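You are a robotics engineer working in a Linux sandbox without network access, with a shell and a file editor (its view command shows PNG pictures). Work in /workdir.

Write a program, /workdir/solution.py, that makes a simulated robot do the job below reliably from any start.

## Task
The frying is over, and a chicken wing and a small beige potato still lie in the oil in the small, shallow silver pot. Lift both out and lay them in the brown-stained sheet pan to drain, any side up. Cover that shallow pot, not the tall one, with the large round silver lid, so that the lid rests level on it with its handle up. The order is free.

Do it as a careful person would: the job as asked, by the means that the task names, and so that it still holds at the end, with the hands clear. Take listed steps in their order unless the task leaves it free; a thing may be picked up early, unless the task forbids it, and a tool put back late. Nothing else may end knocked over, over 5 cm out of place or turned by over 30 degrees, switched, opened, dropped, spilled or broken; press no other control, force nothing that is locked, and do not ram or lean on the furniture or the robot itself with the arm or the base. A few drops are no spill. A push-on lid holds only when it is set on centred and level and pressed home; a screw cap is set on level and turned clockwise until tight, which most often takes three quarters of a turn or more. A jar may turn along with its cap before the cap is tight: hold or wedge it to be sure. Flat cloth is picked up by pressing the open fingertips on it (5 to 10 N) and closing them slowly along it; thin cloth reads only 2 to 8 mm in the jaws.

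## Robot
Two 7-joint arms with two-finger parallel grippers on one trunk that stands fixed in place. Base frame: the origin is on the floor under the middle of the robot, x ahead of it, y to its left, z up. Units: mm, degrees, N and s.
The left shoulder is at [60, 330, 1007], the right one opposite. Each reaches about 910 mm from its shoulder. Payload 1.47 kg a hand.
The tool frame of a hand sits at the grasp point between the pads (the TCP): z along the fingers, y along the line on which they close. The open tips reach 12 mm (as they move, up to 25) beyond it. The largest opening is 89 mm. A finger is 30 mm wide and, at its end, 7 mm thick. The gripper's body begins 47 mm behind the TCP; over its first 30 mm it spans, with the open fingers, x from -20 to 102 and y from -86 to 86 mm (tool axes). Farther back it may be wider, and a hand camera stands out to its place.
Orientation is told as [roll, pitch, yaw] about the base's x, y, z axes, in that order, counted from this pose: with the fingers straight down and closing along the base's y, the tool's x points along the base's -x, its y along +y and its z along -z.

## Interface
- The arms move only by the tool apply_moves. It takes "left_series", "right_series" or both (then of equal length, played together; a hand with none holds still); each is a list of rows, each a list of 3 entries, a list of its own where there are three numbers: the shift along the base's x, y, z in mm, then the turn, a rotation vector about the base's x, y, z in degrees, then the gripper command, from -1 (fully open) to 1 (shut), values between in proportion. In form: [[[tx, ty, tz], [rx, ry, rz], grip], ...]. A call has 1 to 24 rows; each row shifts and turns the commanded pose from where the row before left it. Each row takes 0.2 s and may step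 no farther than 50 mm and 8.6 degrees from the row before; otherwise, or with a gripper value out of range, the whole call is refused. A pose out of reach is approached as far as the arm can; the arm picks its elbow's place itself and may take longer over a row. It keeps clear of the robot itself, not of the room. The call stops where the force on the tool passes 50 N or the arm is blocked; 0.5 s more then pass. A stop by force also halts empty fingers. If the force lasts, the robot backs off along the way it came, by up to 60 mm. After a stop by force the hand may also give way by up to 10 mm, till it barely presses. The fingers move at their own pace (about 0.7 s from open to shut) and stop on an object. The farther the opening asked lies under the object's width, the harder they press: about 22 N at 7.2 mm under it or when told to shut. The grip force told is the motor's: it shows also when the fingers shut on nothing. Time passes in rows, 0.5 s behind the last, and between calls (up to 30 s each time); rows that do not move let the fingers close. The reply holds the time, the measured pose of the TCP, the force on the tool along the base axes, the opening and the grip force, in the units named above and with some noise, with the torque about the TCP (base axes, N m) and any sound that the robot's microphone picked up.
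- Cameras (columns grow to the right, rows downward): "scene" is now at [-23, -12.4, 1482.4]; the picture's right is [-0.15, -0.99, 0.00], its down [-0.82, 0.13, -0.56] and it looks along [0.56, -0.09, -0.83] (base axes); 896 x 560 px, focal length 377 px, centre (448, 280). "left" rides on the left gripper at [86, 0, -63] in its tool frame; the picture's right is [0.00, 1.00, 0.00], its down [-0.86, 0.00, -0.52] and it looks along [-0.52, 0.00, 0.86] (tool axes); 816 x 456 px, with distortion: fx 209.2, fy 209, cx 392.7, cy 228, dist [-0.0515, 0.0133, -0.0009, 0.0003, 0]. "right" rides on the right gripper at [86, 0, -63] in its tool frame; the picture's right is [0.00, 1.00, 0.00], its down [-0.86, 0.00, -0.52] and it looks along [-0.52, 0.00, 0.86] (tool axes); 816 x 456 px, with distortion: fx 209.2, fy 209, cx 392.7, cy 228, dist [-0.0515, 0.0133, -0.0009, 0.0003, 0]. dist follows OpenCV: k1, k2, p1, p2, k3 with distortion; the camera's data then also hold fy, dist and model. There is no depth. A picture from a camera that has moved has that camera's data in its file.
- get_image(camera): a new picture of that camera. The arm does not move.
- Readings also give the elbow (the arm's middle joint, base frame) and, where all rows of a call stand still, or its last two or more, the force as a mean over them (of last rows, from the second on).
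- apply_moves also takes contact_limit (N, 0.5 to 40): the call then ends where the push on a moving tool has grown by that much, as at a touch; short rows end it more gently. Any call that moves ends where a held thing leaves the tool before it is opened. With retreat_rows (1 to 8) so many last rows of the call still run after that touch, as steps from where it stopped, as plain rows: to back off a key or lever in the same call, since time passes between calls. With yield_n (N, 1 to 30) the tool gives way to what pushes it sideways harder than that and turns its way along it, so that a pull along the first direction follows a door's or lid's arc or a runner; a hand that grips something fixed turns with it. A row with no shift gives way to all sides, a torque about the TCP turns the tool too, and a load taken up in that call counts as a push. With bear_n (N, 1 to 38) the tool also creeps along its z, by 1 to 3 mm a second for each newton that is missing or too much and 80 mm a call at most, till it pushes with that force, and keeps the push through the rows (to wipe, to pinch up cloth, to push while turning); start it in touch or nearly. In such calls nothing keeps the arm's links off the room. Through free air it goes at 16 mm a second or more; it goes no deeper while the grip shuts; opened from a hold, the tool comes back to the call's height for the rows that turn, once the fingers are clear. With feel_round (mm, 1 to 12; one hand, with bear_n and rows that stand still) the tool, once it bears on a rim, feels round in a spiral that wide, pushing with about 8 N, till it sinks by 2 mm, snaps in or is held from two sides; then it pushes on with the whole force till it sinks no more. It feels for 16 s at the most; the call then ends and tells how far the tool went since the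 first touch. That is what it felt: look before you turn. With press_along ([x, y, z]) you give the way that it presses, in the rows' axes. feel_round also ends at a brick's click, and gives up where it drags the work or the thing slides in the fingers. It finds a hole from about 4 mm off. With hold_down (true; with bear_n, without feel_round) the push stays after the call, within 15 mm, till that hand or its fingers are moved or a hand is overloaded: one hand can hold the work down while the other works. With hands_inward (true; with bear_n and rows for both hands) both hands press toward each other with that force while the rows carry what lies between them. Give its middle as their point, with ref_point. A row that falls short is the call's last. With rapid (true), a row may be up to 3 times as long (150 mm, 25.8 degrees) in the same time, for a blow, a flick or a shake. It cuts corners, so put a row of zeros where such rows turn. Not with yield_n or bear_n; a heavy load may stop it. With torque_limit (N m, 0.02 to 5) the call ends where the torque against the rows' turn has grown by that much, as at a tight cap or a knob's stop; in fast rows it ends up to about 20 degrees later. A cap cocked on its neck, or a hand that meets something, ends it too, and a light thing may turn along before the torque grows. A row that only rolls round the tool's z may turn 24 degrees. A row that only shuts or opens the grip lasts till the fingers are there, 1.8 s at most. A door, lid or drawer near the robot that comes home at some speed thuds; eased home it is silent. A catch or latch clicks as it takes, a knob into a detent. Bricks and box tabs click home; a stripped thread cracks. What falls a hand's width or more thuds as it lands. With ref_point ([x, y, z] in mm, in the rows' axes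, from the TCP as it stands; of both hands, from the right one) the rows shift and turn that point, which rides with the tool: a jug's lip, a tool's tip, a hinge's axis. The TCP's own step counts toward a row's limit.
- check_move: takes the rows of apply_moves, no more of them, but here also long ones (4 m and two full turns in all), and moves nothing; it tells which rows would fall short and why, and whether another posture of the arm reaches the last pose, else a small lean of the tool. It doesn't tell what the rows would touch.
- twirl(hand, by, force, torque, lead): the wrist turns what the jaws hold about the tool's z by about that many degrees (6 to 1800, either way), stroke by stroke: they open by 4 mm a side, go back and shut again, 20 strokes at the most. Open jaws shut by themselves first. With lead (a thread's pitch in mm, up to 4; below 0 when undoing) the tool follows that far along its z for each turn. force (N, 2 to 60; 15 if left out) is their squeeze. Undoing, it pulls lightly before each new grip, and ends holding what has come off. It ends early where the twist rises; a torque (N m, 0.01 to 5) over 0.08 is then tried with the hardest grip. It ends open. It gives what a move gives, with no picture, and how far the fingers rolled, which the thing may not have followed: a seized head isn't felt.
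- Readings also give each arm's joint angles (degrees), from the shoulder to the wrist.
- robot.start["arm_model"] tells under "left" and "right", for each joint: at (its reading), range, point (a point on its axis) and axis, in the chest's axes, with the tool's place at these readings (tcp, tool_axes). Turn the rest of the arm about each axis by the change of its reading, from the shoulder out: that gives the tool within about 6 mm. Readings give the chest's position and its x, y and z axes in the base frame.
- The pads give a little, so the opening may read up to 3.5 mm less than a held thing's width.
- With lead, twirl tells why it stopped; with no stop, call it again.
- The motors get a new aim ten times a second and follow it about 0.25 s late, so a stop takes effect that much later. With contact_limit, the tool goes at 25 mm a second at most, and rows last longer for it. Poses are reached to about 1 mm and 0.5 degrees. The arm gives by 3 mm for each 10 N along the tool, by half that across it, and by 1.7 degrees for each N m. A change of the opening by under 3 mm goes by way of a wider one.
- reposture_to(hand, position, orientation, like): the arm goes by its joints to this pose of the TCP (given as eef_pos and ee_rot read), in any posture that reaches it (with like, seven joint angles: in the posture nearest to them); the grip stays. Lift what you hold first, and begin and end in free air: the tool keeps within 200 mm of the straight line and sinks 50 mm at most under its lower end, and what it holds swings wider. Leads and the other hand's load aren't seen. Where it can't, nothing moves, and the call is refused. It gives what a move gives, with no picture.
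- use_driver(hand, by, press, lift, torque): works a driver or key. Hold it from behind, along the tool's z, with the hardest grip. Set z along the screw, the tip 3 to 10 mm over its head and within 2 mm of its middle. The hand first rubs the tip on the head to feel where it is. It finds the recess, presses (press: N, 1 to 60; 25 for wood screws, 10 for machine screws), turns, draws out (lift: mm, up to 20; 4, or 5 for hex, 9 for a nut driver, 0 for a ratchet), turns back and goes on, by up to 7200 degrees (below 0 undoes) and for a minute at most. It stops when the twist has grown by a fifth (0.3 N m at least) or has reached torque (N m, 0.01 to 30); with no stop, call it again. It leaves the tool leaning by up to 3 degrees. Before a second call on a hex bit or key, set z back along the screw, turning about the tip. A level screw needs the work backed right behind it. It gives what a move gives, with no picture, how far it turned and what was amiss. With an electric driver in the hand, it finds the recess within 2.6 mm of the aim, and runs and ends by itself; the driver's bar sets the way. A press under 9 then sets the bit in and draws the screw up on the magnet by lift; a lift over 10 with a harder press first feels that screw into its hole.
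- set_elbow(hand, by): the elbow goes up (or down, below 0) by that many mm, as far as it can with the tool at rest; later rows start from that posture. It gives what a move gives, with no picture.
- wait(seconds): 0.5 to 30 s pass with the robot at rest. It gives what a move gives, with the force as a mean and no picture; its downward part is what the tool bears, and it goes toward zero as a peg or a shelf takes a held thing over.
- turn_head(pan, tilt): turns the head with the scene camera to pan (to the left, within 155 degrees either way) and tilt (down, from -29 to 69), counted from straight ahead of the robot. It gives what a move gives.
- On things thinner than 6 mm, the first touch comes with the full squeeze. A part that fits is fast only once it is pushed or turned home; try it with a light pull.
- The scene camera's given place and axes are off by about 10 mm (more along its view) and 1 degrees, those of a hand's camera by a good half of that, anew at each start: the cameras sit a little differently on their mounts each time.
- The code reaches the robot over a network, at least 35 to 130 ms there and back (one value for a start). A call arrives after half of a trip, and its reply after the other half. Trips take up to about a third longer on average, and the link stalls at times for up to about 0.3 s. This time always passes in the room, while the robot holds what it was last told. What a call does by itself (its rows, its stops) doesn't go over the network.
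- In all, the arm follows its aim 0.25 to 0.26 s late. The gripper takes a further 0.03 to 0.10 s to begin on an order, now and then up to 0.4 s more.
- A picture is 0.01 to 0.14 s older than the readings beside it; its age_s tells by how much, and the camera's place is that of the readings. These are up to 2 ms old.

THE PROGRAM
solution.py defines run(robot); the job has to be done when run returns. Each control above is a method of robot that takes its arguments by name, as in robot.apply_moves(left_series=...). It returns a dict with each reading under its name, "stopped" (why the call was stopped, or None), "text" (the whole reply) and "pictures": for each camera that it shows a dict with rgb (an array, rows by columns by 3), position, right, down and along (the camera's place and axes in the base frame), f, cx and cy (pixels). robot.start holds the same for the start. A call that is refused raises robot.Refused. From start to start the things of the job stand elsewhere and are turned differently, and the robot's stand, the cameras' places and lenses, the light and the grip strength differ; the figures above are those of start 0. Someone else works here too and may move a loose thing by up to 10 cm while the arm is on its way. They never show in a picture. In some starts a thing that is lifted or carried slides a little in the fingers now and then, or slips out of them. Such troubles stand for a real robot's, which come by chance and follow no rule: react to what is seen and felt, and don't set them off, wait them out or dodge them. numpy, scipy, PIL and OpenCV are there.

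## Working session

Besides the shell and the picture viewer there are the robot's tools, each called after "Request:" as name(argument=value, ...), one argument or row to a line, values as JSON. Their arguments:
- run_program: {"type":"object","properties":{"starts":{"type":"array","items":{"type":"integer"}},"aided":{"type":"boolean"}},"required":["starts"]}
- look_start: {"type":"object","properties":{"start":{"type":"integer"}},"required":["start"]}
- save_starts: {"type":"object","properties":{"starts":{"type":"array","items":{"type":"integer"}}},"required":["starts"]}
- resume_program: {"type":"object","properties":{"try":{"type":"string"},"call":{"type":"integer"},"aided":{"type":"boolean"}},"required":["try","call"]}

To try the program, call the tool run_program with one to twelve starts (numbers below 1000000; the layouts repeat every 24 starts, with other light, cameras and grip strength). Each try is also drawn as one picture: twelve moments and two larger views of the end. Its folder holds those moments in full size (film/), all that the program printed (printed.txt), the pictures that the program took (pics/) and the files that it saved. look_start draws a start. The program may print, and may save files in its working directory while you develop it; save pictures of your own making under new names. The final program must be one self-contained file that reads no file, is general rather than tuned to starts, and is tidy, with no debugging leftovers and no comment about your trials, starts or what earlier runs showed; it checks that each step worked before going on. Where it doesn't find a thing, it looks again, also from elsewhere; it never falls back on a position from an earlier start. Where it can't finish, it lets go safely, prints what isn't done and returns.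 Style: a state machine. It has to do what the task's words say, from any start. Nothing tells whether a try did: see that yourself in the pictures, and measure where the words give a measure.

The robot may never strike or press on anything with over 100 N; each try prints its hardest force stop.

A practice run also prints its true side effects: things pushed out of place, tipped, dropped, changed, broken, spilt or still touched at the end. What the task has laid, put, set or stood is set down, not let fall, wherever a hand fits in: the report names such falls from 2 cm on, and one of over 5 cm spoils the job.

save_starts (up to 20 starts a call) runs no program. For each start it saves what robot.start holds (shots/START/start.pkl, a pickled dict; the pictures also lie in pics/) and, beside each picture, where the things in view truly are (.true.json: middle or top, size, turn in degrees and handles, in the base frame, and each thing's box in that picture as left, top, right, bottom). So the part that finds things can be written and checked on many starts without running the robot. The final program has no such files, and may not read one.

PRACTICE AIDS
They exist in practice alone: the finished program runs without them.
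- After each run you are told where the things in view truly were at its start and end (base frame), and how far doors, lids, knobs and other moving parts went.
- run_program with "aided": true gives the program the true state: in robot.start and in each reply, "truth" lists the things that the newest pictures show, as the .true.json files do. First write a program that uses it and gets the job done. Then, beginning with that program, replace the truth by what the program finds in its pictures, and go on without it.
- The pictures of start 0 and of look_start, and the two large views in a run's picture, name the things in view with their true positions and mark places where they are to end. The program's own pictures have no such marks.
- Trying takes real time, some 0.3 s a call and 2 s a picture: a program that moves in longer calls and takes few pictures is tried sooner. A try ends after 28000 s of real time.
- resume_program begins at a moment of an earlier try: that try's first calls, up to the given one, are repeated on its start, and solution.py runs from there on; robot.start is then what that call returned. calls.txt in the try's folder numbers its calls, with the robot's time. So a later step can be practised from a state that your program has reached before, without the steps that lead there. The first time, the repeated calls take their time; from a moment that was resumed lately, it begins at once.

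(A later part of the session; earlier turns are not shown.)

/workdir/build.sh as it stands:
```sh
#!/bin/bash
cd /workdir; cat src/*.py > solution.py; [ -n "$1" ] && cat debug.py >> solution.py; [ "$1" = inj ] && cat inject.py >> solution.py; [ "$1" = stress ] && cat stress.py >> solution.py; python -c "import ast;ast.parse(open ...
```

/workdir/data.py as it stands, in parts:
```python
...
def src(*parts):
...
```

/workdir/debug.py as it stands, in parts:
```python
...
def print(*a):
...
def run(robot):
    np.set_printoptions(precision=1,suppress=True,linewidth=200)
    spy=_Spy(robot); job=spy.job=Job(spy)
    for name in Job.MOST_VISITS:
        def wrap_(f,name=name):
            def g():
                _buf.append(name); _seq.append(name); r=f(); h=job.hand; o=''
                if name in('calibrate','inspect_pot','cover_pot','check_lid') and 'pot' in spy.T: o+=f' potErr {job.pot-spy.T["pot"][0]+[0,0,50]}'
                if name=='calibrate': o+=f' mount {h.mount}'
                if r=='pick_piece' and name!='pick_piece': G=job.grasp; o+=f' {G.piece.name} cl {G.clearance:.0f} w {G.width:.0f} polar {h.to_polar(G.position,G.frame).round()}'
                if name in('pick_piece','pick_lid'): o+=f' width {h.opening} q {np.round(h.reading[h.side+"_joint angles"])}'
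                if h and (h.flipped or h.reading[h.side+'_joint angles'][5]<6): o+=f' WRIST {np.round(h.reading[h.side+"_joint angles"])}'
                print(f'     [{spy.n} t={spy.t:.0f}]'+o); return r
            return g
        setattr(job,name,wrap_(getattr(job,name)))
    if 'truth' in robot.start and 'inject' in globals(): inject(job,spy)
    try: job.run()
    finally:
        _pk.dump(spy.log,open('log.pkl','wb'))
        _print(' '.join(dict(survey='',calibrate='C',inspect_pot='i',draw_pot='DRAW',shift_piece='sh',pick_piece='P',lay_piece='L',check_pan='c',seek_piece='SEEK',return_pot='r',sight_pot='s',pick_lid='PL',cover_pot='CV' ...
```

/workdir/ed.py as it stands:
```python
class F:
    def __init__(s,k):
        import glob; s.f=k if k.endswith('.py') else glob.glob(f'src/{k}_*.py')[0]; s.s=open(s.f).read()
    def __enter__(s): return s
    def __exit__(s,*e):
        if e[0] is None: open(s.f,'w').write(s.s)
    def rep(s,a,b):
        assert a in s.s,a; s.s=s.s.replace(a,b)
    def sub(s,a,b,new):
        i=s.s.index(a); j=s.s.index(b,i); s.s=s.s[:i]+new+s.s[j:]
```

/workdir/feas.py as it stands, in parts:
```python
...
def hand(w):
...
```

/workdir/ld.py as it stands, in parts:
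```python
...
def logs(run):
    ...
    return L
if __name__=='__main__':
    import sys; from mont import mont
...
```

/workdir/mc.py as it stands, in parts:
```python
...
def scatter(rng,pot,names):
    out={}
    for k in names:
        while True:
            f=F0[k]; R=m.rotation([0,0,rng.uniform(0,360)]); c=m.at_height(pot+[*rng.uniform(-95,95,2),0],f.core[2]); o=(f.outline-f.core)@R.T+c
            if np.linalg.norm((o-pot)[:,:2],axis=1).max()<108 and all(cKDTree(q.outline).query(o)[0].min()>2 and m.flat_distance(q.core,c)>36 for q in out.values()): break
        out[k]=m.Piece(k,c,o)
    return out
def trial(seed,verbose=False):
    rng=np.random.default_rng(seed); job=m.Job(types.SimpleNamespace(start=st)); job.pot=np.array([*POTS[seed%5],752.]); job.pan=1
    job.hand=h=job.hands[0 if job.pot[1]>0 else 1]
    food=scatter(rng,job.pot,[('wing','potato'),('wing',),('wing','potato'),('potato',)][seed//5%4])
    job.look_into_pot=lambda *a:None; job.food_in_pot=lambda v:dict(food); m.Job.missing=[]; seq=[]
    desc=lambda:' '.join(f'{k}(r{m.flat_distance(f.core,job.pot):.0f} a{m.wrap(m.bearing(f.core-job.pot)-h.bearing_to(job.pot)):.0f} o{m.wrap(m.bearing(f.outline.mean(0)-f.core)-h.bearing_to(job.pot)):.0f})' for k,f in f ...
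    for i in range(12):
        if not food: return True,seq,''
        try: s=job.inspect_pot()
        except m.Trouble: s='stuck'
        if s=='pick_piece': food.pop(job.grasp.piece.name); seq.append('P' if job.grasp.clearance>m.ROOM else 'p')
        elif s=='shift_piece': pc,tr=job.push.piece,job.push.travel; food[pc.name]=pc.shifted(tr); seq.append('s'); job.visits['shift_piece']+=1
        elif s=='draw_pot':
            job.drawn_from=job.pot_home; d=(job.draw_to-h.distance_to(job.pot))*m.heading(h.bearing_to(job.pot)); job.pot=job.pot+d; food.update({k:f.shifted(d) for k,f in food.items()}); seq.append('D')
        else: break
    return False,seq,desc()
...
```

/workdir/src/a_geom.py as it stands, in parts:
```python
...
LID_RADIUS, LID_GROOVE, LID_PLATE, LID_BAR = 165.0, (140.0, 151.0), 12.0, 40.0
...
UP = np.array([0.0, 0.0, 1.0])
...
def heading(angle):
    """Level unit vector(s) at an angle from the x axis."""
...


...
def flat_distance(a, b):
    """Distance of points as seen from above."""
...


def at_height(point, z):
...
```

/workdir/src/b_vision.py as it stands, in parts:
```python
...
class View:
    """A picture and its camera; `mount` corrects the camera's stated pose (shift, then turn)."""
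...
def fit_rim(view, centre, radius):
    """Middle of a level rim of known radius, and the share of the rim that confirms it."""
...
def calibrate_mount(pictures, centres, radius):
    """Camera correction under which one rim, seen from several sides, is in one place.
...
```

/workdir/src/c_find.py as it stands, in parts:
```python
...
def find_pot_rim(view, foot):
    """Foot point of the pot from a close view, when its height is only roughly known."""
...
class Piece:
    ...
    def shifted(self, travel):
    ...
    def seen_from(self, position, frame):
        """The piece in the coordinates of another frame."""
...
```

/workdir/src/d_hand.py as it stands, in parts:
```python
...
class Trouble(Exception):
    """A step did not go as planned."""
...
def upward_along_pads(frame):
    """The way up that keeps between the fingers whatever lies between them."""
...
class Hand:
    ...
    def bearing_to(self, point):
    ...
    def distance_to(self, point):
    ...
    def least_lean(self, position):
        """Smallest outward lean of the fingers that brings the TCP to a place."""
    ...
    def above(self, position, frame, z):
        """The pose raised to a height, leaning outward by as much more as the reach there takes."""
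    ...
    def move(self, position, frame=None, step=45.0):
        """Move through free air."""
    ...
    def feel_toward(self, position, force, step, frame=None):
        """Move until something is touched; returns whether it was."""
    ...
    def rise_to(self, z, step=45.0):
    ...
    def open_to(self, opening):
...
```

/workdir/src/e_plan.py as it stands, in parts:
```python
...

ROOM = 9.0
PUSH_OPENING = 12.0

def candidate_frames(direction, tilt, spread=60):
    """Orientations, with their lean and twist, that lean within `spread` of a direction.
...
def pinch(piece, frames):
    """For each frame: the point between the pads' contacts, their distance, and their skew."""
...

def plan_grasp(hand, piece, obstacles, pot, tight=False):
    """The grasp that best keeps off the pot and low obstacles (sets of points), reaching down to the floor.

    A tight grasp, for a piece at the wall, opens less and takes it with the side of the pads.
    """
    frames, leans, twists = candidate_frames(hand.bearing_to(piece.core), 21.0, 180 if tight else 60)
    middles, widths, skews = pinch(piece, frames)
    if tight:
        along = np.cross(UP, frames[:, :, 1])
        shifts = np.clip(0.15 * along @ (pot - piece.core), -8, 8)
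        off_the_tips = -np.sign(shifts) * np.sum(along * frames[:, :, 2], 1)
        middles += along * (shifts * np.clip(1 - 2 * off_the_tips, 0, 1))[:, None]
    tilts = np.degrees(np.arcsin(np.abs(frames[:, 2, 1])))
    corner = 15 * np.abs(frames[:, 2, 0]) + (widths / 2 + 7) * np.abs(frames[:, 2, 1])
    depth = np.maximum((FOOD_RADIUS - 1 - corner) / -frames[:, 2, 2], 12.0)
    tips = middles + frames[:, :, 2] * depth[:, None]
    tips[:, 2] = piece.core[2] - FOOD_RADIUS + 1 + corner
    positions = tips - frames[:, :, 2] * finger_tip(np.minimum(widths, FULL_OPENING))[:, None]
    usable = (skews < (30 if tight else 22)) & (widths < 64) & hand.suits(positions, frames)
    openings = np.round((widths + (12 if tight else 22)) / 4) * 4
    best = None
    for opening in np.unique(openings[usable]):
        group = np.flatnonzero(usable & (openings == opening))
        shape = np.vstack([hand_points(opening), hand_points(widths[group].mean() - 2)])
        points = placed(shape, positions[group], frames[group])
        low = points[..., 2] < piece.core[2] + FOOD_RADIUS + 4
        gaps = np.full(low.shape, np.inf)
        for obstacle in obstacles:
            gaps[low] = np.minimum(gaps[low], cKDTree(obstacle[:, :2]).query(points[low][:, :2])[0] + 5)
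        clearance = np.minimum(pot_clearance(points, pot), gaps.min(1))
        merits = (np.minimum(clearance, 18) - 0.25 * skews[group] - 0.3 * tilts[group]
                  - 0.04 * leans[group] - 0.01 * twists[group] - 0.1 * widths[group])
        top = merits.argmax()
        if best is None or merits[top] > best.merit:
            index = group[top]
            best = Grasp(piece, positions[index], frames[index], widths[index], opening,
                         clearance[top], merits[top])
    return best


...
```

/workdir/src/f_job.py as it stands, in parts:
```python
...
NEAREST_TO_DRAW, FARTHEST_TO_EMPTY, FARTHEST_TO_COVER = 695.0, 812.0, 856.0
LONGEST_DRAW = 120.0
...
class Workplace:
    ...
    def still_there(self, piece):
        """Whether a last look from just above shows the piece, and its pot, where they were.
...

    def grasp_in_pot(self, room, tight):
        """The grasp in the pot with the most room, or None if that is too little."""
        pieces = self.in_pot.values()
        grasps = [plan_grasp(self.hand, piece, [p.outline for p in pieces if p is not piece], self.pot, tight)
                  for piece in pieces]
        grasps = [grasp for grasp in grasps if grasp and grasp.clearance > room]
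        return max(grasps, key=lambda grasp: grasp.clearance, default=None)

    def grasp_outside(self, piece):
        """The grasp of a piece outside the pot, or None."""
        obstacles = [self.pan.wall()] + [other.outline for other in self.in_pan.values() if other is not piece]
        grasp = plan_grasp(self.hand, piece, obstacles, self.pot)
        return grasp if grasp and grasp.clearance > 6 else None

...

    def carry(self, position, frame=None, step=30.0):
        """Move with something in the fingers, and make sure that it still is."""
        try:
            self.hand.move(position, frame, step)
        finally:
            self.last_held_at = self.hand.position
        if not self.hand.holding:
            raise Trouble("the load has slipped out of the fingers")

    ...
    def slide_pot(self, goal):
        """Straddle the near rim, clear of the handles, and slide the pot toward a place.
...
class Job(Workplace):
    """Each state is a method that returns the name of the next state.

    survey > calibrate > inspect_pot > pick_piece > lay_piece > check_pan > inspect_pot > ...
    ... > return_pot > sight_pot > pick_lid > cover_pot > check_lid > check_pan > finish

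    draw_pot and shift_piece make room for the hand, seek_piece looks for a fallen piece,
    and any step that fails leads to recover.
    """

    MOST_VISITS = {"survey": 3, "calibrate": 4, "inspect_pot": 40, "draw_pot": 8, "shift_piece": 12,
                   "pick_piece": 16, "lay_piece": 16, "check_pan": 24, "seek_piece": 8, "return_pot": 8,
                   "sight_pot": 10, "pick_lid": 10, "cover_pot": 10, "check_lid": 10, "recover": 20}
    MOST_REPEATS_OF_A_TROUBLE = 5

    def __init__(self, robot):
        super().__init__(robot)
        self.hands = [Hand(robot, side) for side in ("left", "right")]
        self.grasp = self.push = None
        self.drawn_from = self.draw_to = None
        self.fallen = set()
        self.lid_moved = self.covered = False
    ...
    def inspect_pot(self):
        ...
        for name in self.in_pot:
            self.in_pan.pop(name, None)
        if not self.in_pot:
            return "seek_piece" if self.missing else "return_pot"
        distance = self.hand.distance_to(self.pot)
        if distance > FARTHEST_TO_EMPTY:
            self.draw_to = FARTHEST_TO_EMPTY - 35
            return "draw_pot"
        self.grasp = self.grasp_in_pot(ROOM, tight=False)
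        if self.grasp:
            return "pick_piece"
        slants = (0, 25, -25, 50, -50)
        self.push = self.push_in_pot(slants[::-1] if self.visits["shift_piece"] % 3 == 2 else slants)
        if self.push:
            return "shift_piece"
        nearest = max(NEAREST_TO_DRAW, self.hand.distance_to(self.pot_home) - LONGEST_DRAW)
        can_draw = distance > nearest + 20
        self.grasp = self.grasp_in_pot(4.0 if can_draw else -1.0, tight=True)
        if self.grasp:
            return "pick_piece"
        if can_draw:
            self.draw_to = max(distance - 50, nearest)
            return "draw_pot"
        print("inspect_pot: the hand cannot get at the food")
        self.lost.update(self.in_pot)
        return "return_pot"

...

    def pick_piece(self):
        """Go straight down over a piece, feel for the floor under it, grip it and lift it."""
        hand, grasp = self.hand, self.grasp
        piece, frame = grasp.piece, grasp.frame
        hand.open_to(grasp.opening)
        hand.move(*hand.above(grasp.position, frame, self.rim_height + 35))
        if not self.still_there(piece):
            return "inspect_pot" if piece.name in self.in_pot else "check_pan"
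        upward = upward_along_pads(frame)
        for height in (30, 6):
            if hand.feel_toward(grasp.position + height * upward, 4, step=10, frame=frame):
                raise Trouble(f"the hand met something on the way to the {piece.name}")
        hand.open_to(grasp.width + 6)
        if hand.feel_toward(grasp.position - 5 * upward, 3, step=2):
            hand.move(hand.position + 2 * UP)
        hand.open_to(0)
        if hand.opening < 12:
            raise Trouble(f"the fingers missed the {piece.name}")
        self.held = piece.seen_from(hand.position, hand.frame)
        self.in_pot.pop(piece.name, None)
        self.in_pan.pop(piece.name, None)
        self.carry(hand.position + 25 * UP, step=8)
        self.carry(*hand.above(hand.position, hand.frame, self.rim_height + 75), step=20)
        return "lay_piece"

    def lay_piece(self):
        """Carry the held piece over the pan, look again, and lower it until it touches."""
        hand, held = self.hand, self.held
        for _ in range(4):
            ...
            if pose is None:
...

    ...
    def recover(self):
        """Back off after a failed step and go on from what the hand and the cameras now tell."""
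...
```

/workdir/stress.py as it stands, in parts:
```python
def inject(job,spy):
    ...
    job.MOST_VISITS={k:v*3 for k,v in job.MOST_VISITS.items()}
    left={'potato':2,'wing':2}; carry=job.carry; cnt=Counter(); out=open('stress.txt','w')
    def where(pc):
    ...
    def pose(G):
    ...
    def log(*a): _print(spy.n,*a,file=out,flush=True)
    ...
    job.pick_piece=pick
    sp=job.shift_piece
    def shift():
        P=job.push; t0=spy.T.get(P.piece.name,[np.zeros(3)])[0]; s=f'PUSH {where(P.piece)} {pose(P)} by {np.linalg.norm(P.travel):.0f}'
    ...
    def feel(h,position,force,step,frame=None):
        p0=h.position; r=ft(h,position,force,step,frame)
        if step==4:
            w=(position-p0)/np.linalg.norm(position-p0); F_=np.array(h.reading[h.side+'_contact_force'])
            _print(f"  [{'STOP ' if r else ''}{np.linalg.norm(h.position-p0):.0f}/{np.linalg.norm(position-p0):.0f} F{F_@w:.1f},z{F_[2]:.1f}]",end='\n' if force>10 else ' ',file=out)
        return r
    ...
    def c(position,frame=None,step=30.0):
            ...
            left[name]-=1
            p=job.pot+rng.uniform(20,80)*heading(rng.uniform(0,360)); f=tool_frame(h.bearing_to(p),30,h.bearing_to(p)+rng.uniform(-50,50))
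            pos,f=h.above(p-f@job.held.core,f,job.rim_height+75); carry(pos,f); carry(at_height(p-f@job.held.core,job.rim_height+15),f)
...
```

```bash
cd /workdir; for d in runs/027_*; do echo $d; grep -v "^[0-9]* drop" $d/stress.txt | grep -v "PICK.*cl[12][0-9].*lay_piece"; done
```

```text
runs/027_start14
  [81/85 F-4.0,z1.7]
  [STOP 18/63 F0.1,z-0.2] 57 PUSH w r46 a112 D782 sw(-12,-21) tw-42 by 60 moved 16.0
  [STOP 18/38 F0.5,z0.7] 67 PUSH w r33 a100 D782 sw(-8,-14) tw-50 by 35 moved 16.0
  [34/35 F0.0,z1.7] 97 PUSH w r49 a-89 D782 sw(-14,-24) tw-21 by 32 moved 23.0
  [66/65 F-0.4,z1.9] 127 PUSH w r73 a-55 D782 sw(-31,-32) tw-48 by 62 moved 63.0
  [56/58 F-4.1,z0.6]
  [123/124 F-3.8,z0.4]
runs/027_start18
  [STOP 27/51 F0.9,z1.1] 55 PUSH w r41 a145 D798 sw(-5,-19) tw-21 by 48 moved 23.0
  [28/27 F0.2,z2.4] 65 PUSH w r18 a139 D798 sw(-4,-15) tw-15 by 24 moved 20.0
  [42/41 F0.2,z1.5] 114 PUSH w r67 a58 D798 sw(22,-38) tw28 by 38 moved 40.0
  [STOP 5/46 F0.4,z-0.2] 124 PUSH w r37 a86 D798 sw(-14,-24) tw-42 by 43 moved 9.0
  [STOP 23/38 F-0.1,z1.2] 134 PUSH w r31 a78 D798 sw(-6,-23) tw-29 by 35 moved 17.0
  [48/51 F-4.0,z-0.5]
  [52/51 F0.1,z0.7] 181 PUSH p r76 a-74 D764 sw(-28,-28) tw-42 by 48 moved 12.0
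  [52/54 F-2.5,z-0.5]
  [54/54 F-0.4,z0.5] 224 PUSH p r72 a172 D731 sw(-7,-4) tw-14 by 51 moved 34.0
  [39/39 F0.3,z-0.4] 234 PUSH p r51 a-165 D731 sw(-7,4) tw15 by 36 moved 18.0
  [62/63 F-2.9,z1.1]
runs/027_start26
  [49/49 F0.0,z0.8] 101 PUSH w r46 a135 D750 sw(-14,-8) tw-42 by 46 moved 37.0
  [85/85 F0.3,z0.3] 132 PUSH w r74 a-5 D750 sw(0,-32) tw-7 by 82 moved 25.0
  [58/59 F-4.0,z1.4]
  [55/55 F-2.3,z0.8]
runs/027_start28
  [STOP 45/46 F-0.5,z1.2] 55 PUSH w r36 a147 D798 sw(-5,-19) tw-28 by 43 moved 35.0
80 PUSH p r84 a142 D798 sw(14,-14) tw48 by 94 moved 0.0
86 PUSH p r84 a142 D798 sw(14,-14) tw48 by 94 FAIL the hand met something above the piece
  [54/55 F-4.1,z1.5]
105 PUSH p r84 a145 D761 sw(6,-6) tw56 by 70 moved 0.0
111 PUSH p r84 a145 D761 sw(6,-6) tw56 by 71 FAIL the hand met something above the piece
118 PUSH p r84 a145 D761 sw(5,-6) tw40 by 76 moved 0.0
124 PUSH p r84 a145 D761 sw(6,-6) tw56 by 70 FAIL the hand met something above the piece
131 PUSH p r84 a145 D761 sw(6,-6) tw56 by 70 moved 0.0
137 PUSH p r84 a145 D761 sw(6,-6) tw56 by 70 FAIL the hand met something above the piece
144 PUSH p r84 a145 D761 sw(6,-6) tw56 by 70 moved 0.0
150 PUSH p r84 a145 D761 sw(6,-6) tw56 by 70 FAIL the hand met something above the piece
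runs/027_start48
  [24/24 F-0.5,z1.9] 45 PUSH p r20 a89 D774 sw(-9,-14) tw-51 by 21 moved 22.0
  [41/41 F-0.3,z1.8] 101 PUSH w r38 a147 D775 sw(-14,-14) tw-35 by 38 moved 34.0
  [46/45 F0.2,z-0.6] 132 PUSH w r79 a-30 D775 sw(-23,-42) tw-34 by 42 moved 9.0
  [59/58 F0.8,z-0.6] 142 PUSH w r76 a-23 D775 sw(-10,-39) tw-7 by 55 moved 5.0
  [60/60 F-0.3,z1.5] 152 PUSH w r71 a-26 D775 sw(-10,-39) tw-20 by 57 moved 58.0
runs/027_start49
  [STOP 40/60 F-0.4,z0.3] 90 PUSH w r46 a123 D789 sw(-12,-21) tw-42 by 57 moved 44.0
```

```bash
cd /workdir && grep -a "~ pot" runs/027_start18/dbg.txt runs/024_start4/dbg.txt runs/027_start14/dbg.txt runs/027_start28/dbg.txt runs/027_start26/dbg.txt | cut -c10-140; python ld.py 027_start18 $(python ld.py 027_start18 | grep -o "([0-9]*, 'look_from_above')" | tr -dc '0-9\n' | awk '$1>158' | tr '\n' ' ')
```

```text
start18/dbg.txt:draw_pot    ~ potato [873. 369. 767.] -> [846. 350. 769.] yaw 111.0 tilt 133 call 169
start18/dbg.txt:   ~ pot [850. 440. 802.] -> [819. 421. 802.] yaw 2.0 tilt 0 call 169
start18/dbg.txt:shift_piece    ~ potato [846. 352. 767.] -> [835. 357. 767.] yaw 112.0 tilt 127 call 180
start18/dbg.txt:draw_pot    ~ potato [740. 416. 767.] -> [705. 439. 768.] yaw -153.0 tilt 130 call 212
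start18/dbg.txt:   ~ pot [819. 421. 802.] -> [782. 442. 802.] yaw 0.0 tilt 0 call 212
start18/dbg.txt:shift_piece    ~ potato [703. 439. 767.] -> [733. 420. 768.] yaw -174.0 tilt 126 call 223
start18/dbg.txt:shift_piece    ~ potato [732. 420. 767.] -> [746. 430. 767.] yaw -172.0 tilt 127 call 233
start18/dbg.txt:return_pot    ~ pot [782. 442. 802.] -> [821. 473. 802.] yaw 2.0 tilt 0 call 269
start4/dbg.txt:   ~ pot [850. 440. 802.] -> [811. 416. 802.] yaw 2.0 tilt 0 call 60
start4/dbg.txt:return_pot    ~ pot [811. 416. 802.] -> [844. 445. 802.] yaw 4.0 tilt 0 call 110
start14/dbg.txt:   ~ potato [ 944. -328.  771.] -> [ 874. -333.  772.] yaw -136.0 tilt 9 call 25
start14/dbg.txt:   ~ pot [ 912. -290.  802.] -> [ 841. -297.  802.] yaw -47.0 tilt 0 call 25
start14/dbg.txt:draw_pot    ~ potato [ 786. -354.  776.] -> [ 742. -354.  776.] yaw -64.0 tilt 72 call 162
start14/dbg.txt:   ~ pot [ 841. -297.  802.] -> [ 797. -297.  802.] yaw -48.0 tilt 0 call 162
start14/dbg.txt:return_pot    ~ potato [ 742. -354.  776.] -> [ 820. -353.  776.] yaw -69.0 tilt 72 call 174
start14/dbg.txt:   ~ pot [ 797. -297.  802.] -> [ 880. -299.  802.] yaw -53.0 tilt 0 call 174
start14/dbg.txt:   ~ potato [ 820. -353.  776.] -> [ 848. -351.  776.] yaw -69.0 tilt 72 call 175
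start14/dbg.txt:   ~ pot [ 880. -299.  802.] -> [ 908. -297.  802.] yaw -53.0 tilt 0 call 175
start28/dbg.txt:   ~ potato [770. 479. 772.] -> [736. 456. 772.] yaw -130.0 tilt 119 call 98
start28/dbg.txt:   ~ pot [850. 439. 802.] -> [816. 418. 802.] yaw 2.0 tilt 0 call 98
start26/dbg.txt:   ~ pot [ 771. -573.  802.] -> [ 726. -562.  802.] yaw -43.0 tilt 0 call 164
start26/dbg.txt:   ~ pot [ 726. -562.  802.] -> [ 766. -563.  802.] yaw -40.0 tilt 0 call 176
```

View /workdir/v.png

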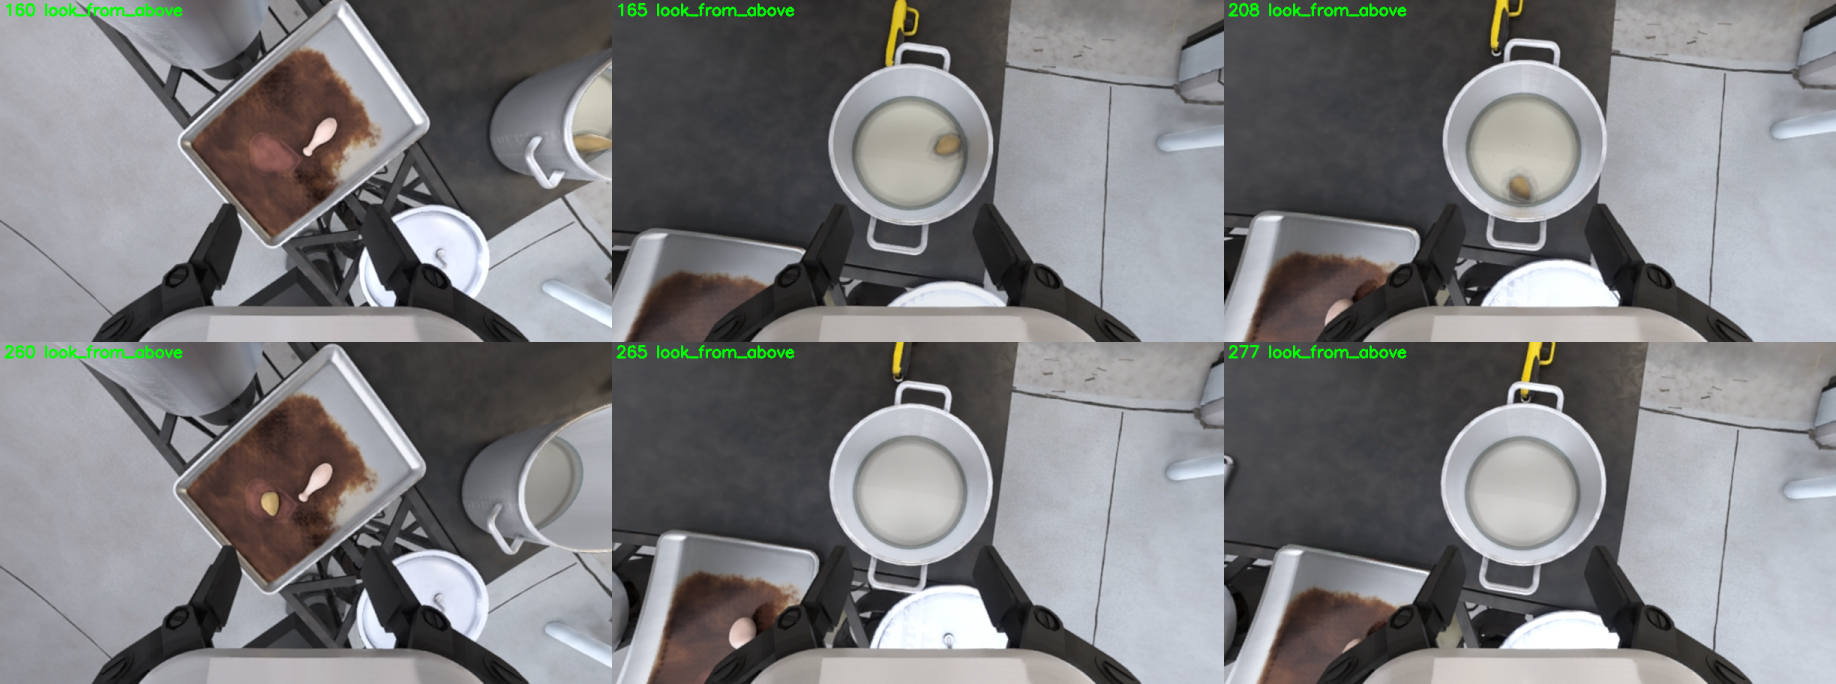

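```bash
cd /workdir && cat > /tmp/e.py <<'EOF'
from ed import F
with F('d') as f:
    f.rep('''    @property
    def shut(self):''','''    @property
    def force(self):
        return np.array(self.reading[f"{self.side}_contact_force"], float)

    @property
    def shut(self):''')
    f.rep('''    def least_lean(self, position):
        """Smallest outward lean of the fingers that brings the TCP to a place."""
        direction = self.bearing_to(position)
''','''    def least_lean(self, position, direction):
        """Smallest lean of the fingers toward a direction that brings the TCP to a place."""
''')
with F('e') as f:
    f.rep("zip(usable[clearances > 1], clearances[clearances > 1])","zip(usable[clearances > 2], clearances[clearances > 2])")
with F('f') as f:
    f.rep('''        handles = [at_height(place, self.rim_height + LID_BAR) for place in (self.pot, self.lid)]
''','''        handles = [(at_height(place, self.rim_height + LID_BAR), hand.bearing_to(place))
                   for place in (self.pot, self.lid)]
''')
    f.rep("max(hand.least_lean(place + spare * heading(hand.bearing_to(place))) for place in handles)","max(hand.least_lean(place + spare * heading(outward), outward) for place, outward in handles)")
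    f.rep("key=hand.distance_to) + 15 * UP)","key=hand.distance_to) + 15 * UP, line)")
    f.rep("def slide_pot(self, goal):","def slide_pot(self, goal, spread):")
    f.rep("        Returns False where no stroke would bring it nearer.\n","        The stroke runs within `spread` degrees of the arm's line; returns False where none would help.\n")
    f.rep("np.arange(-40.0, 41.0)","np.arange(-spread, spread + 1.0)")
    f.rep("self.draw_to))","self.draw_to), spread=40)")
    f.rep("self.slide_pot(goal):","self.slide_pot(goal, spread=52):")
    f.rep('''        hand.feel_toward(hand.position + push.travel * (1 + 3 / np.linalg.norm(push.travel)), 3.5, step=4)
''','''        way = push.travel / np.linalg.norm(push.travel)
        for place in np.linspace(hand.position, hand.position + push.travel + 3 * way, 4)[1:]:
            if hand.feel_toward(place, 9, step=4) or hand.force @ way < -2:
                break
''')
    f.rep("to make room for the hand, too gently to drag the pot.","to make room for the hand; stop if the pot comes along.")
EOF
PYTHONPATH=. python /tmp/e.py; cat > t20.py <<'EOF'
from ld import *
from data import src
import sys,glob
m=src('a','b','c','d','e','f'); np.set_printoptions(precision=1,suppress=True,linewidth=200)
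def job(r):
    L=[e for e in logs(r) if e['fn'][0]=='calibrate']; out=[]
    for k in range(0,len(L),4):
        E=L[k:k+4]; pics=[e['pic'] for e in E]; cs=[m.find_pot_rim(m.View(e['pic']),e['pot'])+100*m.UP for e in E]
        mount,rim,share=m.calibrate_mount(pics,cs,m.POT_LIP)
        out.append((share,f'{r} {share:.2f} {mount} {rim} spread {np.ptp(cs,axis=0)} {[round(m.fit_rim(m.View(p),c,m.POT_LIP)[1],2) for p,c in zip(pics,cs)]}'.replace('np.float64','')))
    return out
if __name__=='__main__':
    from multiprocessing import Pool
    R=[d.split('/')[1] for d in sorted(glob.glob('runs/02[2-7]*/log.pkl'))]
    O=sum(Pool(2).map(job,R),[])
    print(np.round(sorted(o[0] for o in O),2).tolist())
    for o in O:
        if o[0]<0.8 or 'start24 ' in o[1] or 'start26 ' in o[1]: print(o[1])
EOF
python t20.py
```

```text
[0.46, 0.5, 0.87, 0.89, 0.9, 0.92, 0.92, 0.93, 0.93, 0.94, 0.94, 0.94, 0.95, 0.95, 0.95, 0.95, 0.95, 0.95, 0.95, 0.95, 0.95, 0.95, 0.96, 0.96, 0.96, 0.97, 0.97, 0.97, 0.97, 0.97, 0.97, 0.97, 0.97, 0.98, 0.98, 0.98, 0.98, 0.98, 0.99, 0.99, 0.99, 0.99]
025_start24 0.50 [ 4.7  0.  -0.2 -0.1  0.7  0.7] [ 805.8 -537.9  850.5] spread [ 8.2  1.6 10.1] [(0.9), (0.82), (0.96), (0.97)]
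025_start24 0.95 [ 6.8 -0.  -0.1  0.   0.5  0. ] [ 806.2 -538.1  850.1] spread [ 8.3  2.5 10.2] [(0.94), (0.89), (0.95), (0.98)]
027_start26 0.46 [-6.2  1.2 -3.3 -0.3  0.4  1.1] [ 768.6 -572.6  851.1] spread [4.1 4.4 2.5] [(0.81), (0.84), (0.92), (0.96)]
027_start26 0.89 [-5.4  0.3 -2.9 -0.3  0.2  0.8] [ 769.3 -572.7  850.5] spread [3.8 2.9 2.9] [(0.92), (0.82), (0.95), (0.96)]
```

```bash
cd /workdir && sed -i 's/"calibrate": 4/"calibrate": 6/' src/f_job.py && sed -i "s/end='\\\\n' if force>10 else ' '/end='\\\\n' if force>10 else ''/; s/_print(f\"  \[{'STOP ' if r else ''}/_print(f\"[{'STOP ' if r else ''}/; s/,z{F_\[2\]:.1f}\]/]/" stress.py && ./build.sh stress
```

```text
1593 solution.py
```

Request:
run_program(
  starts=[52,42,38,18],
  aided=true,
)

```text
start 52: the program ran to its end; ended at 380 s after 223 calls; force stops 0; side effects: drumette was dropped, not set down; chicken wing was let fall 7 cm into its place; picture: runs/028_start52/film.png
truly, at the start (base frame, mm): stained sheet pan top [408.0, 758.0, 755.0], turned -90.0 degrees; new potato middle [899.0, 436.0, 771.0], turned -90.0 degrees; pot lid middle [442.0, 305.0, 775.0], turned -56.0 degrees; shallow fry pot middle [850.0, 440.0, 802.0], turned 0.0 degrees
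truly, at the end (base frame, mm): chicken wing middle [854.0, 351.0, 771.0], turned -177.0 degrees; stained sheet pan top [408.0, 758.0, 755.0], turned -90.0 degrees; new potato middle [454.0, 735.0, 767.0], turned 15.0 degrees; pot lid middle [442.0, 305.0, 775.0], turned -56.0 degrees; shallow fry pot middle [852.0, 441.0, 802.0], turned 3.0 degrees
truly, parts that move: yellow lighter trigger slides from 0 (shut) to 9 (open) mm: -0 at the start, -0 to -0 on the way, -0 at the end
 inspect_pot: the hand cannot get at the food
 not done: the wing is not in the pan; the pot is not covered
 C i P L i P L i sh i sh i P L i DRAW i sh i sh i P L c i DRAW i DRAW i r i r i r

start 42: the program ran to its end; ended at 438 s after 248 calls; force stops 0; side effects: potato was dropped, not set down; new potato was let fall 7 cm into its place; picture: runs/028_start42/film.png
truly, at the start (base frame, mm): stained sheet pan top [408.0, 758.0, 755.0], turned -90.0 degrees; new potato middle [899.0, 436.0, 771.0], turned -90.0 degrees; pot lid middle [448.0, 309.0, 775.0], turned 12.0 degrees; shallow fry pot middle [850.0, 440.0, 802.0], turned 0.0 degrees; stained sheet pan middle [408.0, 758.0, 765.0], turned -89.0 degrees
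truly, at the end (base frame, mm): chicken wing middle [442.0, 717.0, 772.0], turned -134.0 degrees; stained sheet pan top [408.0, 758.0, 755.0], turned -90.0 degrees; new potato middle [924.0, 500.0, 772.0], turned -38.0 degrees; pot lid middle [448.0, 309.0, 775.0], turned 12.0 degrees; shallow fry pot middle [852.0, 447.0, 802.0], turned 4.0 degrees
truly, parts that move: yellow lighter trigger slides from 0 (shut) to 9 (open) mm: -0 at the start, -0 to -0 on the way, -0 at the end
pick_piece ! stop 89 stopped in row 1 (left hand): the held thing left the tool; the commanded pose is now the measured one
 pick_piece: the fingers missed the potato
 inspect_pot: the hand cannot get at the food
 not done: the potato is not in the pan; the pot is not covered
 C i P L i sh i P L i P REC i DRAW i sh i P L i sh i P L i P L c i DRAW i DRAW i r i r i r

start 38: the program ran to its end; ended at 463 s after 276 calls; force stops 0; side effects: none; picture: runs/028_start38/film.png
truly, at the start (base frame, mm): stained sheet pan top [707.0, 328.0, 755.0], turned 43.0 degrees; new potato middle [944.0, -327.0, 771.0], turned -135.0 degrees; pot lid middle [508.0, -41.0, 775.0], turned 111.0 degrees; shallow fry pot middle [912.0, -290.0, 802.0], turned -45.0 degrees
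truly, at the end (base frame, mm): chicken wing middle [607.0, 370.0, 772.0], turned 62.0 degrees; stained sheet pan top [707.0, 328.0, 755.0], turned 43.0 degrees; new potato middle [675.0, 263.0, 773.0], turned 132.0 degrees; pot lid middle [508.0, -41.0, 775.0], turned 111.0 degrees; shallow fry pot middle [909.0, -294.0, 802.0], turned -53.0 degrees
truly, parts that move: yellow lighter trigger slides from 0 (shut) to 9 (open) mm: -0 at the start, -0 to -0 on the way, -0 at the end
 not done: the pot is not covered
 C i DRAW i P L i sh i P L i sh i P L i P L i P L c i DRAW i sh i sh i sh i sh i sh i P L c i r i r

start 18: the program ran to its end; ended at 552 s after 337 calls; force stops 0; side effects: potato was dropped, not set down; new potato was let fall 7 cm into its place; picture: runs/028_start18/film.png
truly, at the start (base frame, mm): stained sheet pan top [408.0, 758.0, 755.0], turned -90.0 degrees; new potato middle [899.0, 436.0, 771.0], turned -90.0 degrees; pot lid middle [448.0, 309.0, 775.0], turned 12.0 degrees; shallow fry pot middle [850.0, 440.0, 802.0], turned 0.0 degrees
truly, at the end (base frame, mm): chicken wing middle [431.0, 728.0, 771.0], turned -164.0 degrees; stained sheet pan top [408.0, 758.0, 755.0], turned -90.0 degrees; new potato middle [881.0, 530.0, 772.0], turned -21.0 degrees; pot lid middle [448.0, 309.0, 775.0], turned 12.0 degrees; shallow fry pot middle [852.0, 445.0, 802.0], turned 5.0 degrees
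truly, parts that move: yellow lighter trigger slides from 0 (shut) to 9 (open) mm: -0 at the start, -0 to -0 on the way, -0 at the end
 inspect_pot: the hand cannot get at the food
 not done: the potato is not in the pan; the pot is not covered
 C i P L i sh i sh i P L i sh i sh i sh i sh i sh i sh i P L i sh i sh i P L i sh i P L c i DRAW i DRAW i DRAW i P i r i r i r
```

```bash
cd /workdir; for d in runs/028_*; do echo $d; grep -v "^[0-9]* drop" $d/stress.txt | grep -v "PICK.*cl[12][0-9].*lay_piece"; done
```

```text
runs/028_start18
[19/19 F-1.7][18/19 F-0.4][20/20 F-0.7]57 PUSH w r47 a152 D798 sw(-5,-19) tw-21 by 54 moved 44.0
[11/10 F-0.2][9/9 F-0.8][11/11 F-2.4]69 PUSH w r7 a-106 D797 sw(6,-19) tw29 by 27 moved 24.0
[5/6 F0.3][7/6 F0.2][5/5 F0.2]102 PUSH w r9 a-67 D798 sw(-4,-15) tw-15 by 14 moved 18.0
[7/7 F-0.3][8/8 F0.3][7/7 F-0.2]114 PUSH w r25 a-45 D798 sw(-13,-25) tw-34 by 19 moved 7.0
[5/5 F0.3][6/5 F-0.5][4/5 F-0.8]127 PUSH w r24 a-31 D798 sw(-13,-25) tw-40 by 13 moved 9.0
[13/13 F-1.5][13/13 F-0.5][14/14 F-0.1]139 PUSH p r64 a-61 D798 sw(-20,-35) tw-21 by 36 moved 15.0
[19/18 F-0.1][18/18 F0.4][18/18 F0.2]151 PUSH p r65 a-47 D797 sw(-21,-39) tw-34 by 52 moved 44.0
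[7/7 F0.0][8/8 F0.1][7/7 F0.8]163 PUSH p r20 a-51 D798 sw(0,-24) tw7 by 19 moved 18.0
[7/8 F-1.1][9/9 F-0.4][7/7 F-1.1]195 PUSH w r22 a84 D798 sw(19,-20) tw54 by 20 moved 20.0
[8/8 F-0.1][8/9 F-0.3][9/9 F-2.1]207 PUSH w r3 a-50 D798 sw(0,-20) tw-7 by 22 moved 21.0
[22/22 F-0.0][21/22 F-0.8][23/23 F-1.4]239 PUSH w r46 a-171 D798 sw(12,-21) tw22 by 63 moved 64.0
253 PICK w r29 a74 D798 sw(14,-24) tw49 cl9 w36 dz1 w33 held 32.6 lay_piece
[52/53 F-3.7]
[55/56 F-4.5]
[41/41 F-3.3]
306 PICK p r90 a61 D701 sw(11,-11) tw57 cl-0 w49 None held 60.5 inspect_pot
[94/94 F-4.0]
[60/61 F-3.9]
runs/028_start38
[86/86 F-2.9]
[17/17 F0.2][18/18 F-0.6][18/18 F-1.4]59 PUSH w r47 a111 D779 sw(-12,-21) tw-42 by 49 moved 49.0
[15/15 F0.0][15/16 F0.1][16/16 F-0.2]92 PUSH w r32 a122 D779 sw(-12,-21) tw-42 by 42 moved 42.0
[55/56 F-3.3]
[16/16 F-0.1][16/16 F-0.5][17/17 F0.3]181 PUSH w r77 a148 D737 sw(11,6) tw-51 by 45 moved 2.0
[16/16 F0.0][16/16 F0.0][15/16 F-0.3]193 PUSH w r76 a149 D737 sw(11,6) tw-51 by 44 moved 1.0
[16/16 F-0.4][16/15 F-0.4][15/15 F-0.1]205 PUSH w r75 a150 D737 sw(6,5) tw-51 by 44 moved 19.0
[13/13 F-0.9][14/13 F-0.9][11/13 F-2.1]217 PUSH w r65 a161 D737 sw(7,4) tw-37 by 37 moved 27.0
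[16/16 F-0.9][16/16 F-1.2][16/16 F-1.0]229 PUSH w r53 a-175 D737 sw(4,-0) tw7 by 45 moved 28.0
[123/124 F-4.5]
runs/028_start42
[12/11 F-0.1][11/10 F-0.3][11/10 F-0.2]57 PUSH p r25 a94 D797 sw(-7,-23) tw-29 by 30 moved 28.0
89 PICK p r76 a53 D797 sw(24,-41) tw56 cl9 w50 None FAIL the fingers missed the potato
[50/53 F-3.5]
[21/22 F-0.6][24/23 F-0.1][22/21 F-0.2]116 PUSH w r47 a161 D762 sw(-4,-15) tw-7 by 63 moved 52.0
[15/16 F-0.7][19/18 F0.6][15/15 F-0.4]148 PUSH w r74 a-63 D762 sw(-31,-31) tw-42 by 46 moved 9.0
[59/58 F-3.5]
[44/46 F-3.8]
[95/96 F-4.4]
[55/59 F-2.8]
runs/028_start52
[21/19 F-0.1][STOP 18/18 F-0.0]75 PUSH w r47 a153 D798 sw(-5,-19) tw-21 by 54 moved 22.0
[11/12 F0.3][13/13 F-0.2][14/12 F0.4]88 PUSH w r24 a159 D798 sw(-6,-23) tw-14 by 32 moved 34.0
[52/54 F-4.1]
[16/16 F0.6][15/16 F-0.2][16/17 F-1.0]132 PUSH p r76 a-51 D762 sw(-31,-31) tw-41 by 46 moved 0.0
[17/16 F0.3][15/15 F-1.0][17/17 F-0.9]144 PUSH p r76 a-52 D762 sw(-20,-34) tw-29 by 46 moved 44.0
[55/56 F-3.2]
[37/41 F-4.2]
[90/92 F-3.3]
[60/59 F-3.7]
```

```bash
cd /workdir && cat > /tmp/e.py <<'EOF'
from ed import F
with F('e') as f:
    f.sub("def plan_grasp(","    tilts = np.degrees",'''def plan_grasp(hand, piece, obstacles, pot, retreat=None):
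    """The grasp that best keeps off the pot and low obstacles (sets of points), reaching down to the floor.

    With a retreat it is a tight one, for a piece at the wall: it opens less and stays that far short.
    """
    tight = retreat is not None
    frames, leans, twists = candidate_frames(hand.bearing_to(piece.core), 21.0, 180 if tight else 60)
    middles, widths, skews = pinch(piece, frames)
    if tight:
        along = np.cross(UP, frames[:, :, 1])
        middles += along * np.clip(0.2 * along @ (pot - piece.core), -retreat, retreat)[:, None]
''')
    f.rep('''        top = merits.argmax()
''','''        if tight:
            merits -= 100 * (clearance < TIGHT_ROOM)
        top = merits.argmax()
''')
    f.rep("ROOM = 9.0\n","ROOM, TIGHT_ROOM = 9.0, 1.0\n")
    f.rep("(12 if tight else 22)) / 4) * 4","(10 if tight else 22)) / 4) * 4")
with F('f') as f:
    f.sub("    def grasp_in_pot","    def grasp_outside",'''    def grasp_in_pot(self, room, retreat=None):
        """The grasp in the pot with the most room, or None if that is too little."""
        pieces = self.in_pot.values()
        grasps = [plan_grasp(self.hand, piece, [p.outline for p in pieces if p is not piece], self.pot, retreat)
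                  for piece in pieces]
        grasps = [grasp for grasp in grasps if grasp and grasp.clearance >= room]
        return max(grasps, key=lambda grasp: grasp.clearance, default=None)

''')
    f.rep("self.grasp_in_pot(ROOM, tight=False)","self.grasp_in_pot(ROOM)")
    f.sub("        nearest = max(NEAREST","            self.draw_to = max(distance",'''        for retreat in (0, 4, 8, 12):
            self.grasp = self.grasp_in_pot(TIGHT_ROOM, retreat)
            if self.grasp and flat_distance(self.grasp.piece.core, self.pot) < 45:
                return "pick_piece"
            if self.grasp:
                return "fetch_piece"
        nearest = max(NEAREST_TO_DRAW, self.hand.distance_to(self.pot_home) - LONGEST_DRAW)
        if distance > nearest + 20:
''')
    f.sub("    def pick_piece(self):","    def lay_piece",'''    def fetch_piece(self):
        """Take a piece at the wall by its edge, and bring it low over the floor toward the pot's middle."""
        hand = self.hand
        if self.close_on(self.grasp):
            travel = (self.pot - self.grasp.piece.core) * [0.6, 0.6, 0]
            hand.feel_toward(hand.position + travel + 2 * UP, 3, step=4)
            hand.open_to(hand.opening + 14)
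            hand.rise_to(self.rim_height + 35, step=15)
        return "inspect_pot"

    def pick_piece(self):
        """Grip a piece and lift it higher than the pot."""
        hand, piece = self.hand, self.grasp.piece
        if not self.close_on(self.grasp):
            return "inspect_pot" if piece.name in self.in_pot else "check_pan"
        self.held = piece.seen_from(hand.position, hand.frame)
        self.in_pot.pop(piece.name, None)
        self.in_pan.pop(piece.name, None)
        self.carry(hand.position + 25 * UP, step=8)
        self.carry(*hand.above(hand.position, hand.frame, self.rim_height + 75), step=20)
        return "lay_piece"

''')
    f.rep('''    def carry(self, position''','''    def close_on(self, grasp):
        """Go straight down over a piece, feel for the floor and grip; returns False if the piece has moved."""
        hand, piece = self.hand, grasp.piece
        hand.open_to(grasp.opening)
        hand.move(*hand.above(grasp.position, grasp.frame, self.rim_height + 35))
        if not self.still_there(piece):
            return False
        upward = upward_along_pads(grasp.frame)
        for height in (30, 6):
            if hand.feel_toward(grasp.position + height * upward, 4, step=10, frame=grasp.frame):
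                raise Trouble(f"the hand met something on the way to the {piece.name}")
        hand.open_to(grasp.width + 6)
        if hand.feel_toward(grasp.position - 5 * upward, 3, step=2):
            hand.move(hand.position + 2 * UP)
        hand.open_to(0)
        if hand.opening < 12:
            raise Trouble(f"the fingers missed the {piece.name}")
        return True

    def carry(self, position''')
    f.sub('    MOST_VISITS = {','    MOST_REPEATS','''    MOST_VISITS = {"survey": 3, "calibrate": 6, "inspect_pot": 60, "draw_pot": 8, "shift_piece": 18,
                   "fetch_piece": 12, "pick_piece": 16, "lay_piece": 16, "check_pan": 24, "seek_piece": 8,
                   "return_pot": 10, "sight_pot": 10, "pick_lid": 10, "cover_pot": 10, "check_lid": 10,
                   "recover": 20}
''')
    f.rep('''    draw_pot and shift_piece make room for the hand, seek_piece looks for a fallen piece,
    and any step that fails leads to recover.''','''    draw_pot, shift_piece and fetch_piece make room for the hand, seek_piece looks for a fallen
    piece, and any step that fails leads to recover.''')
with F('mc.py') as f:
    f.rep("        elif s=='shift_piece'","        elif s=='fetch_piece': pc=job.grasp.piece; food[pc.name]=pc.shifted((job.pot-pc.core)*[.6,.6,0]); seq.append('f')\n        elif s=='shift_piece'")
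    f.rep("            if np.linalg.norm((o-pot)[:,:2],axis=1).max()<108 and","            if (104 if k==names[0] else 0)<np.linalg.norm((o-pot)[:,:2],axis=1).max()<108 and")
with F('stress.py') as f:
    f.rep("    sp=job.shift_piece\n","""    fp=job.fetch_piece
    def fetch():
        G=job.grasp; t0=spy.T.get(G.piece.name,[np.zeros(3)])[0]; s=f'FETCH {where(G.piece)} {pose(G)} cl{G.clearance:.0f} w{G.width:.0f}'
        try: r=fp()
        except Trouble as t: log(s,'FAIL',str(t)[-60:]); raise
        log(s,'moved',flat_distance(spy.T.get(G.piece.name,[np.zeros(3)])[0],t0).round()); return r
    job.fetch_piece=fetch
    sp=job.shift_piece
""")
    f.rep("        if step==4:","        if step==4 and _seq[-1]=='fetch_piece':")
with F('debug.py') as f:
    f.rep("shift_piece='sh',","shift_piece='sh',fetch_piece='FETCH',")
EOF
PYTHONPATH=. python /tmp/e.py; ./build.sh stress; timeout 570 python mc.py 0 80
```

```text
1620 solution.py
67 of 80 279 [('fP', 8), ('DfP', 6), ('PsP', 5), ('fsP', 5), ('DsP', 4), ('PfsP', 4), ('DDfsP', 3), ('sPfsP', 2), ('DssP', 2), ('sP', 2), ('P', 2), ('PfP', 2), ('fPfsP', 2), ('fsPfsP', 2)]
6 DD wing(r86 a127 o-136) D695
7 D wing(r86 a-147 o101) D701
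14 DPD wing(r84 a-137 o128) D733
27 D wing(r87 a-78 o30) D701
30 sPDD wing(r86 a-133 o124) D695
34 DsPD wing(r86 a-37 o-134) D733
43 sPDD wing(r87 a-64 o33) D698
44 DfPD wing(r88 a-14 o86) D733
64 DsPD wing(r87 a-23 o-128) D733
65 DD wing(r85 a-123 o133) D695
67 D wing(r88 a7 o113) D701
73 PDD wing(r87 a-7 o-113) D698
74 DfPD wing(r82 a167 o-101) D733
```

```bash
cd /workdir && sed -i "s/rng.uniform(20,80)/rng.uniform(60,85)/; s/left={'potato':2,'wing':2}/left={'potato':3,'wing':1}/" stress.py && ./build.sh stress
```

```text
1620 solution.py
```

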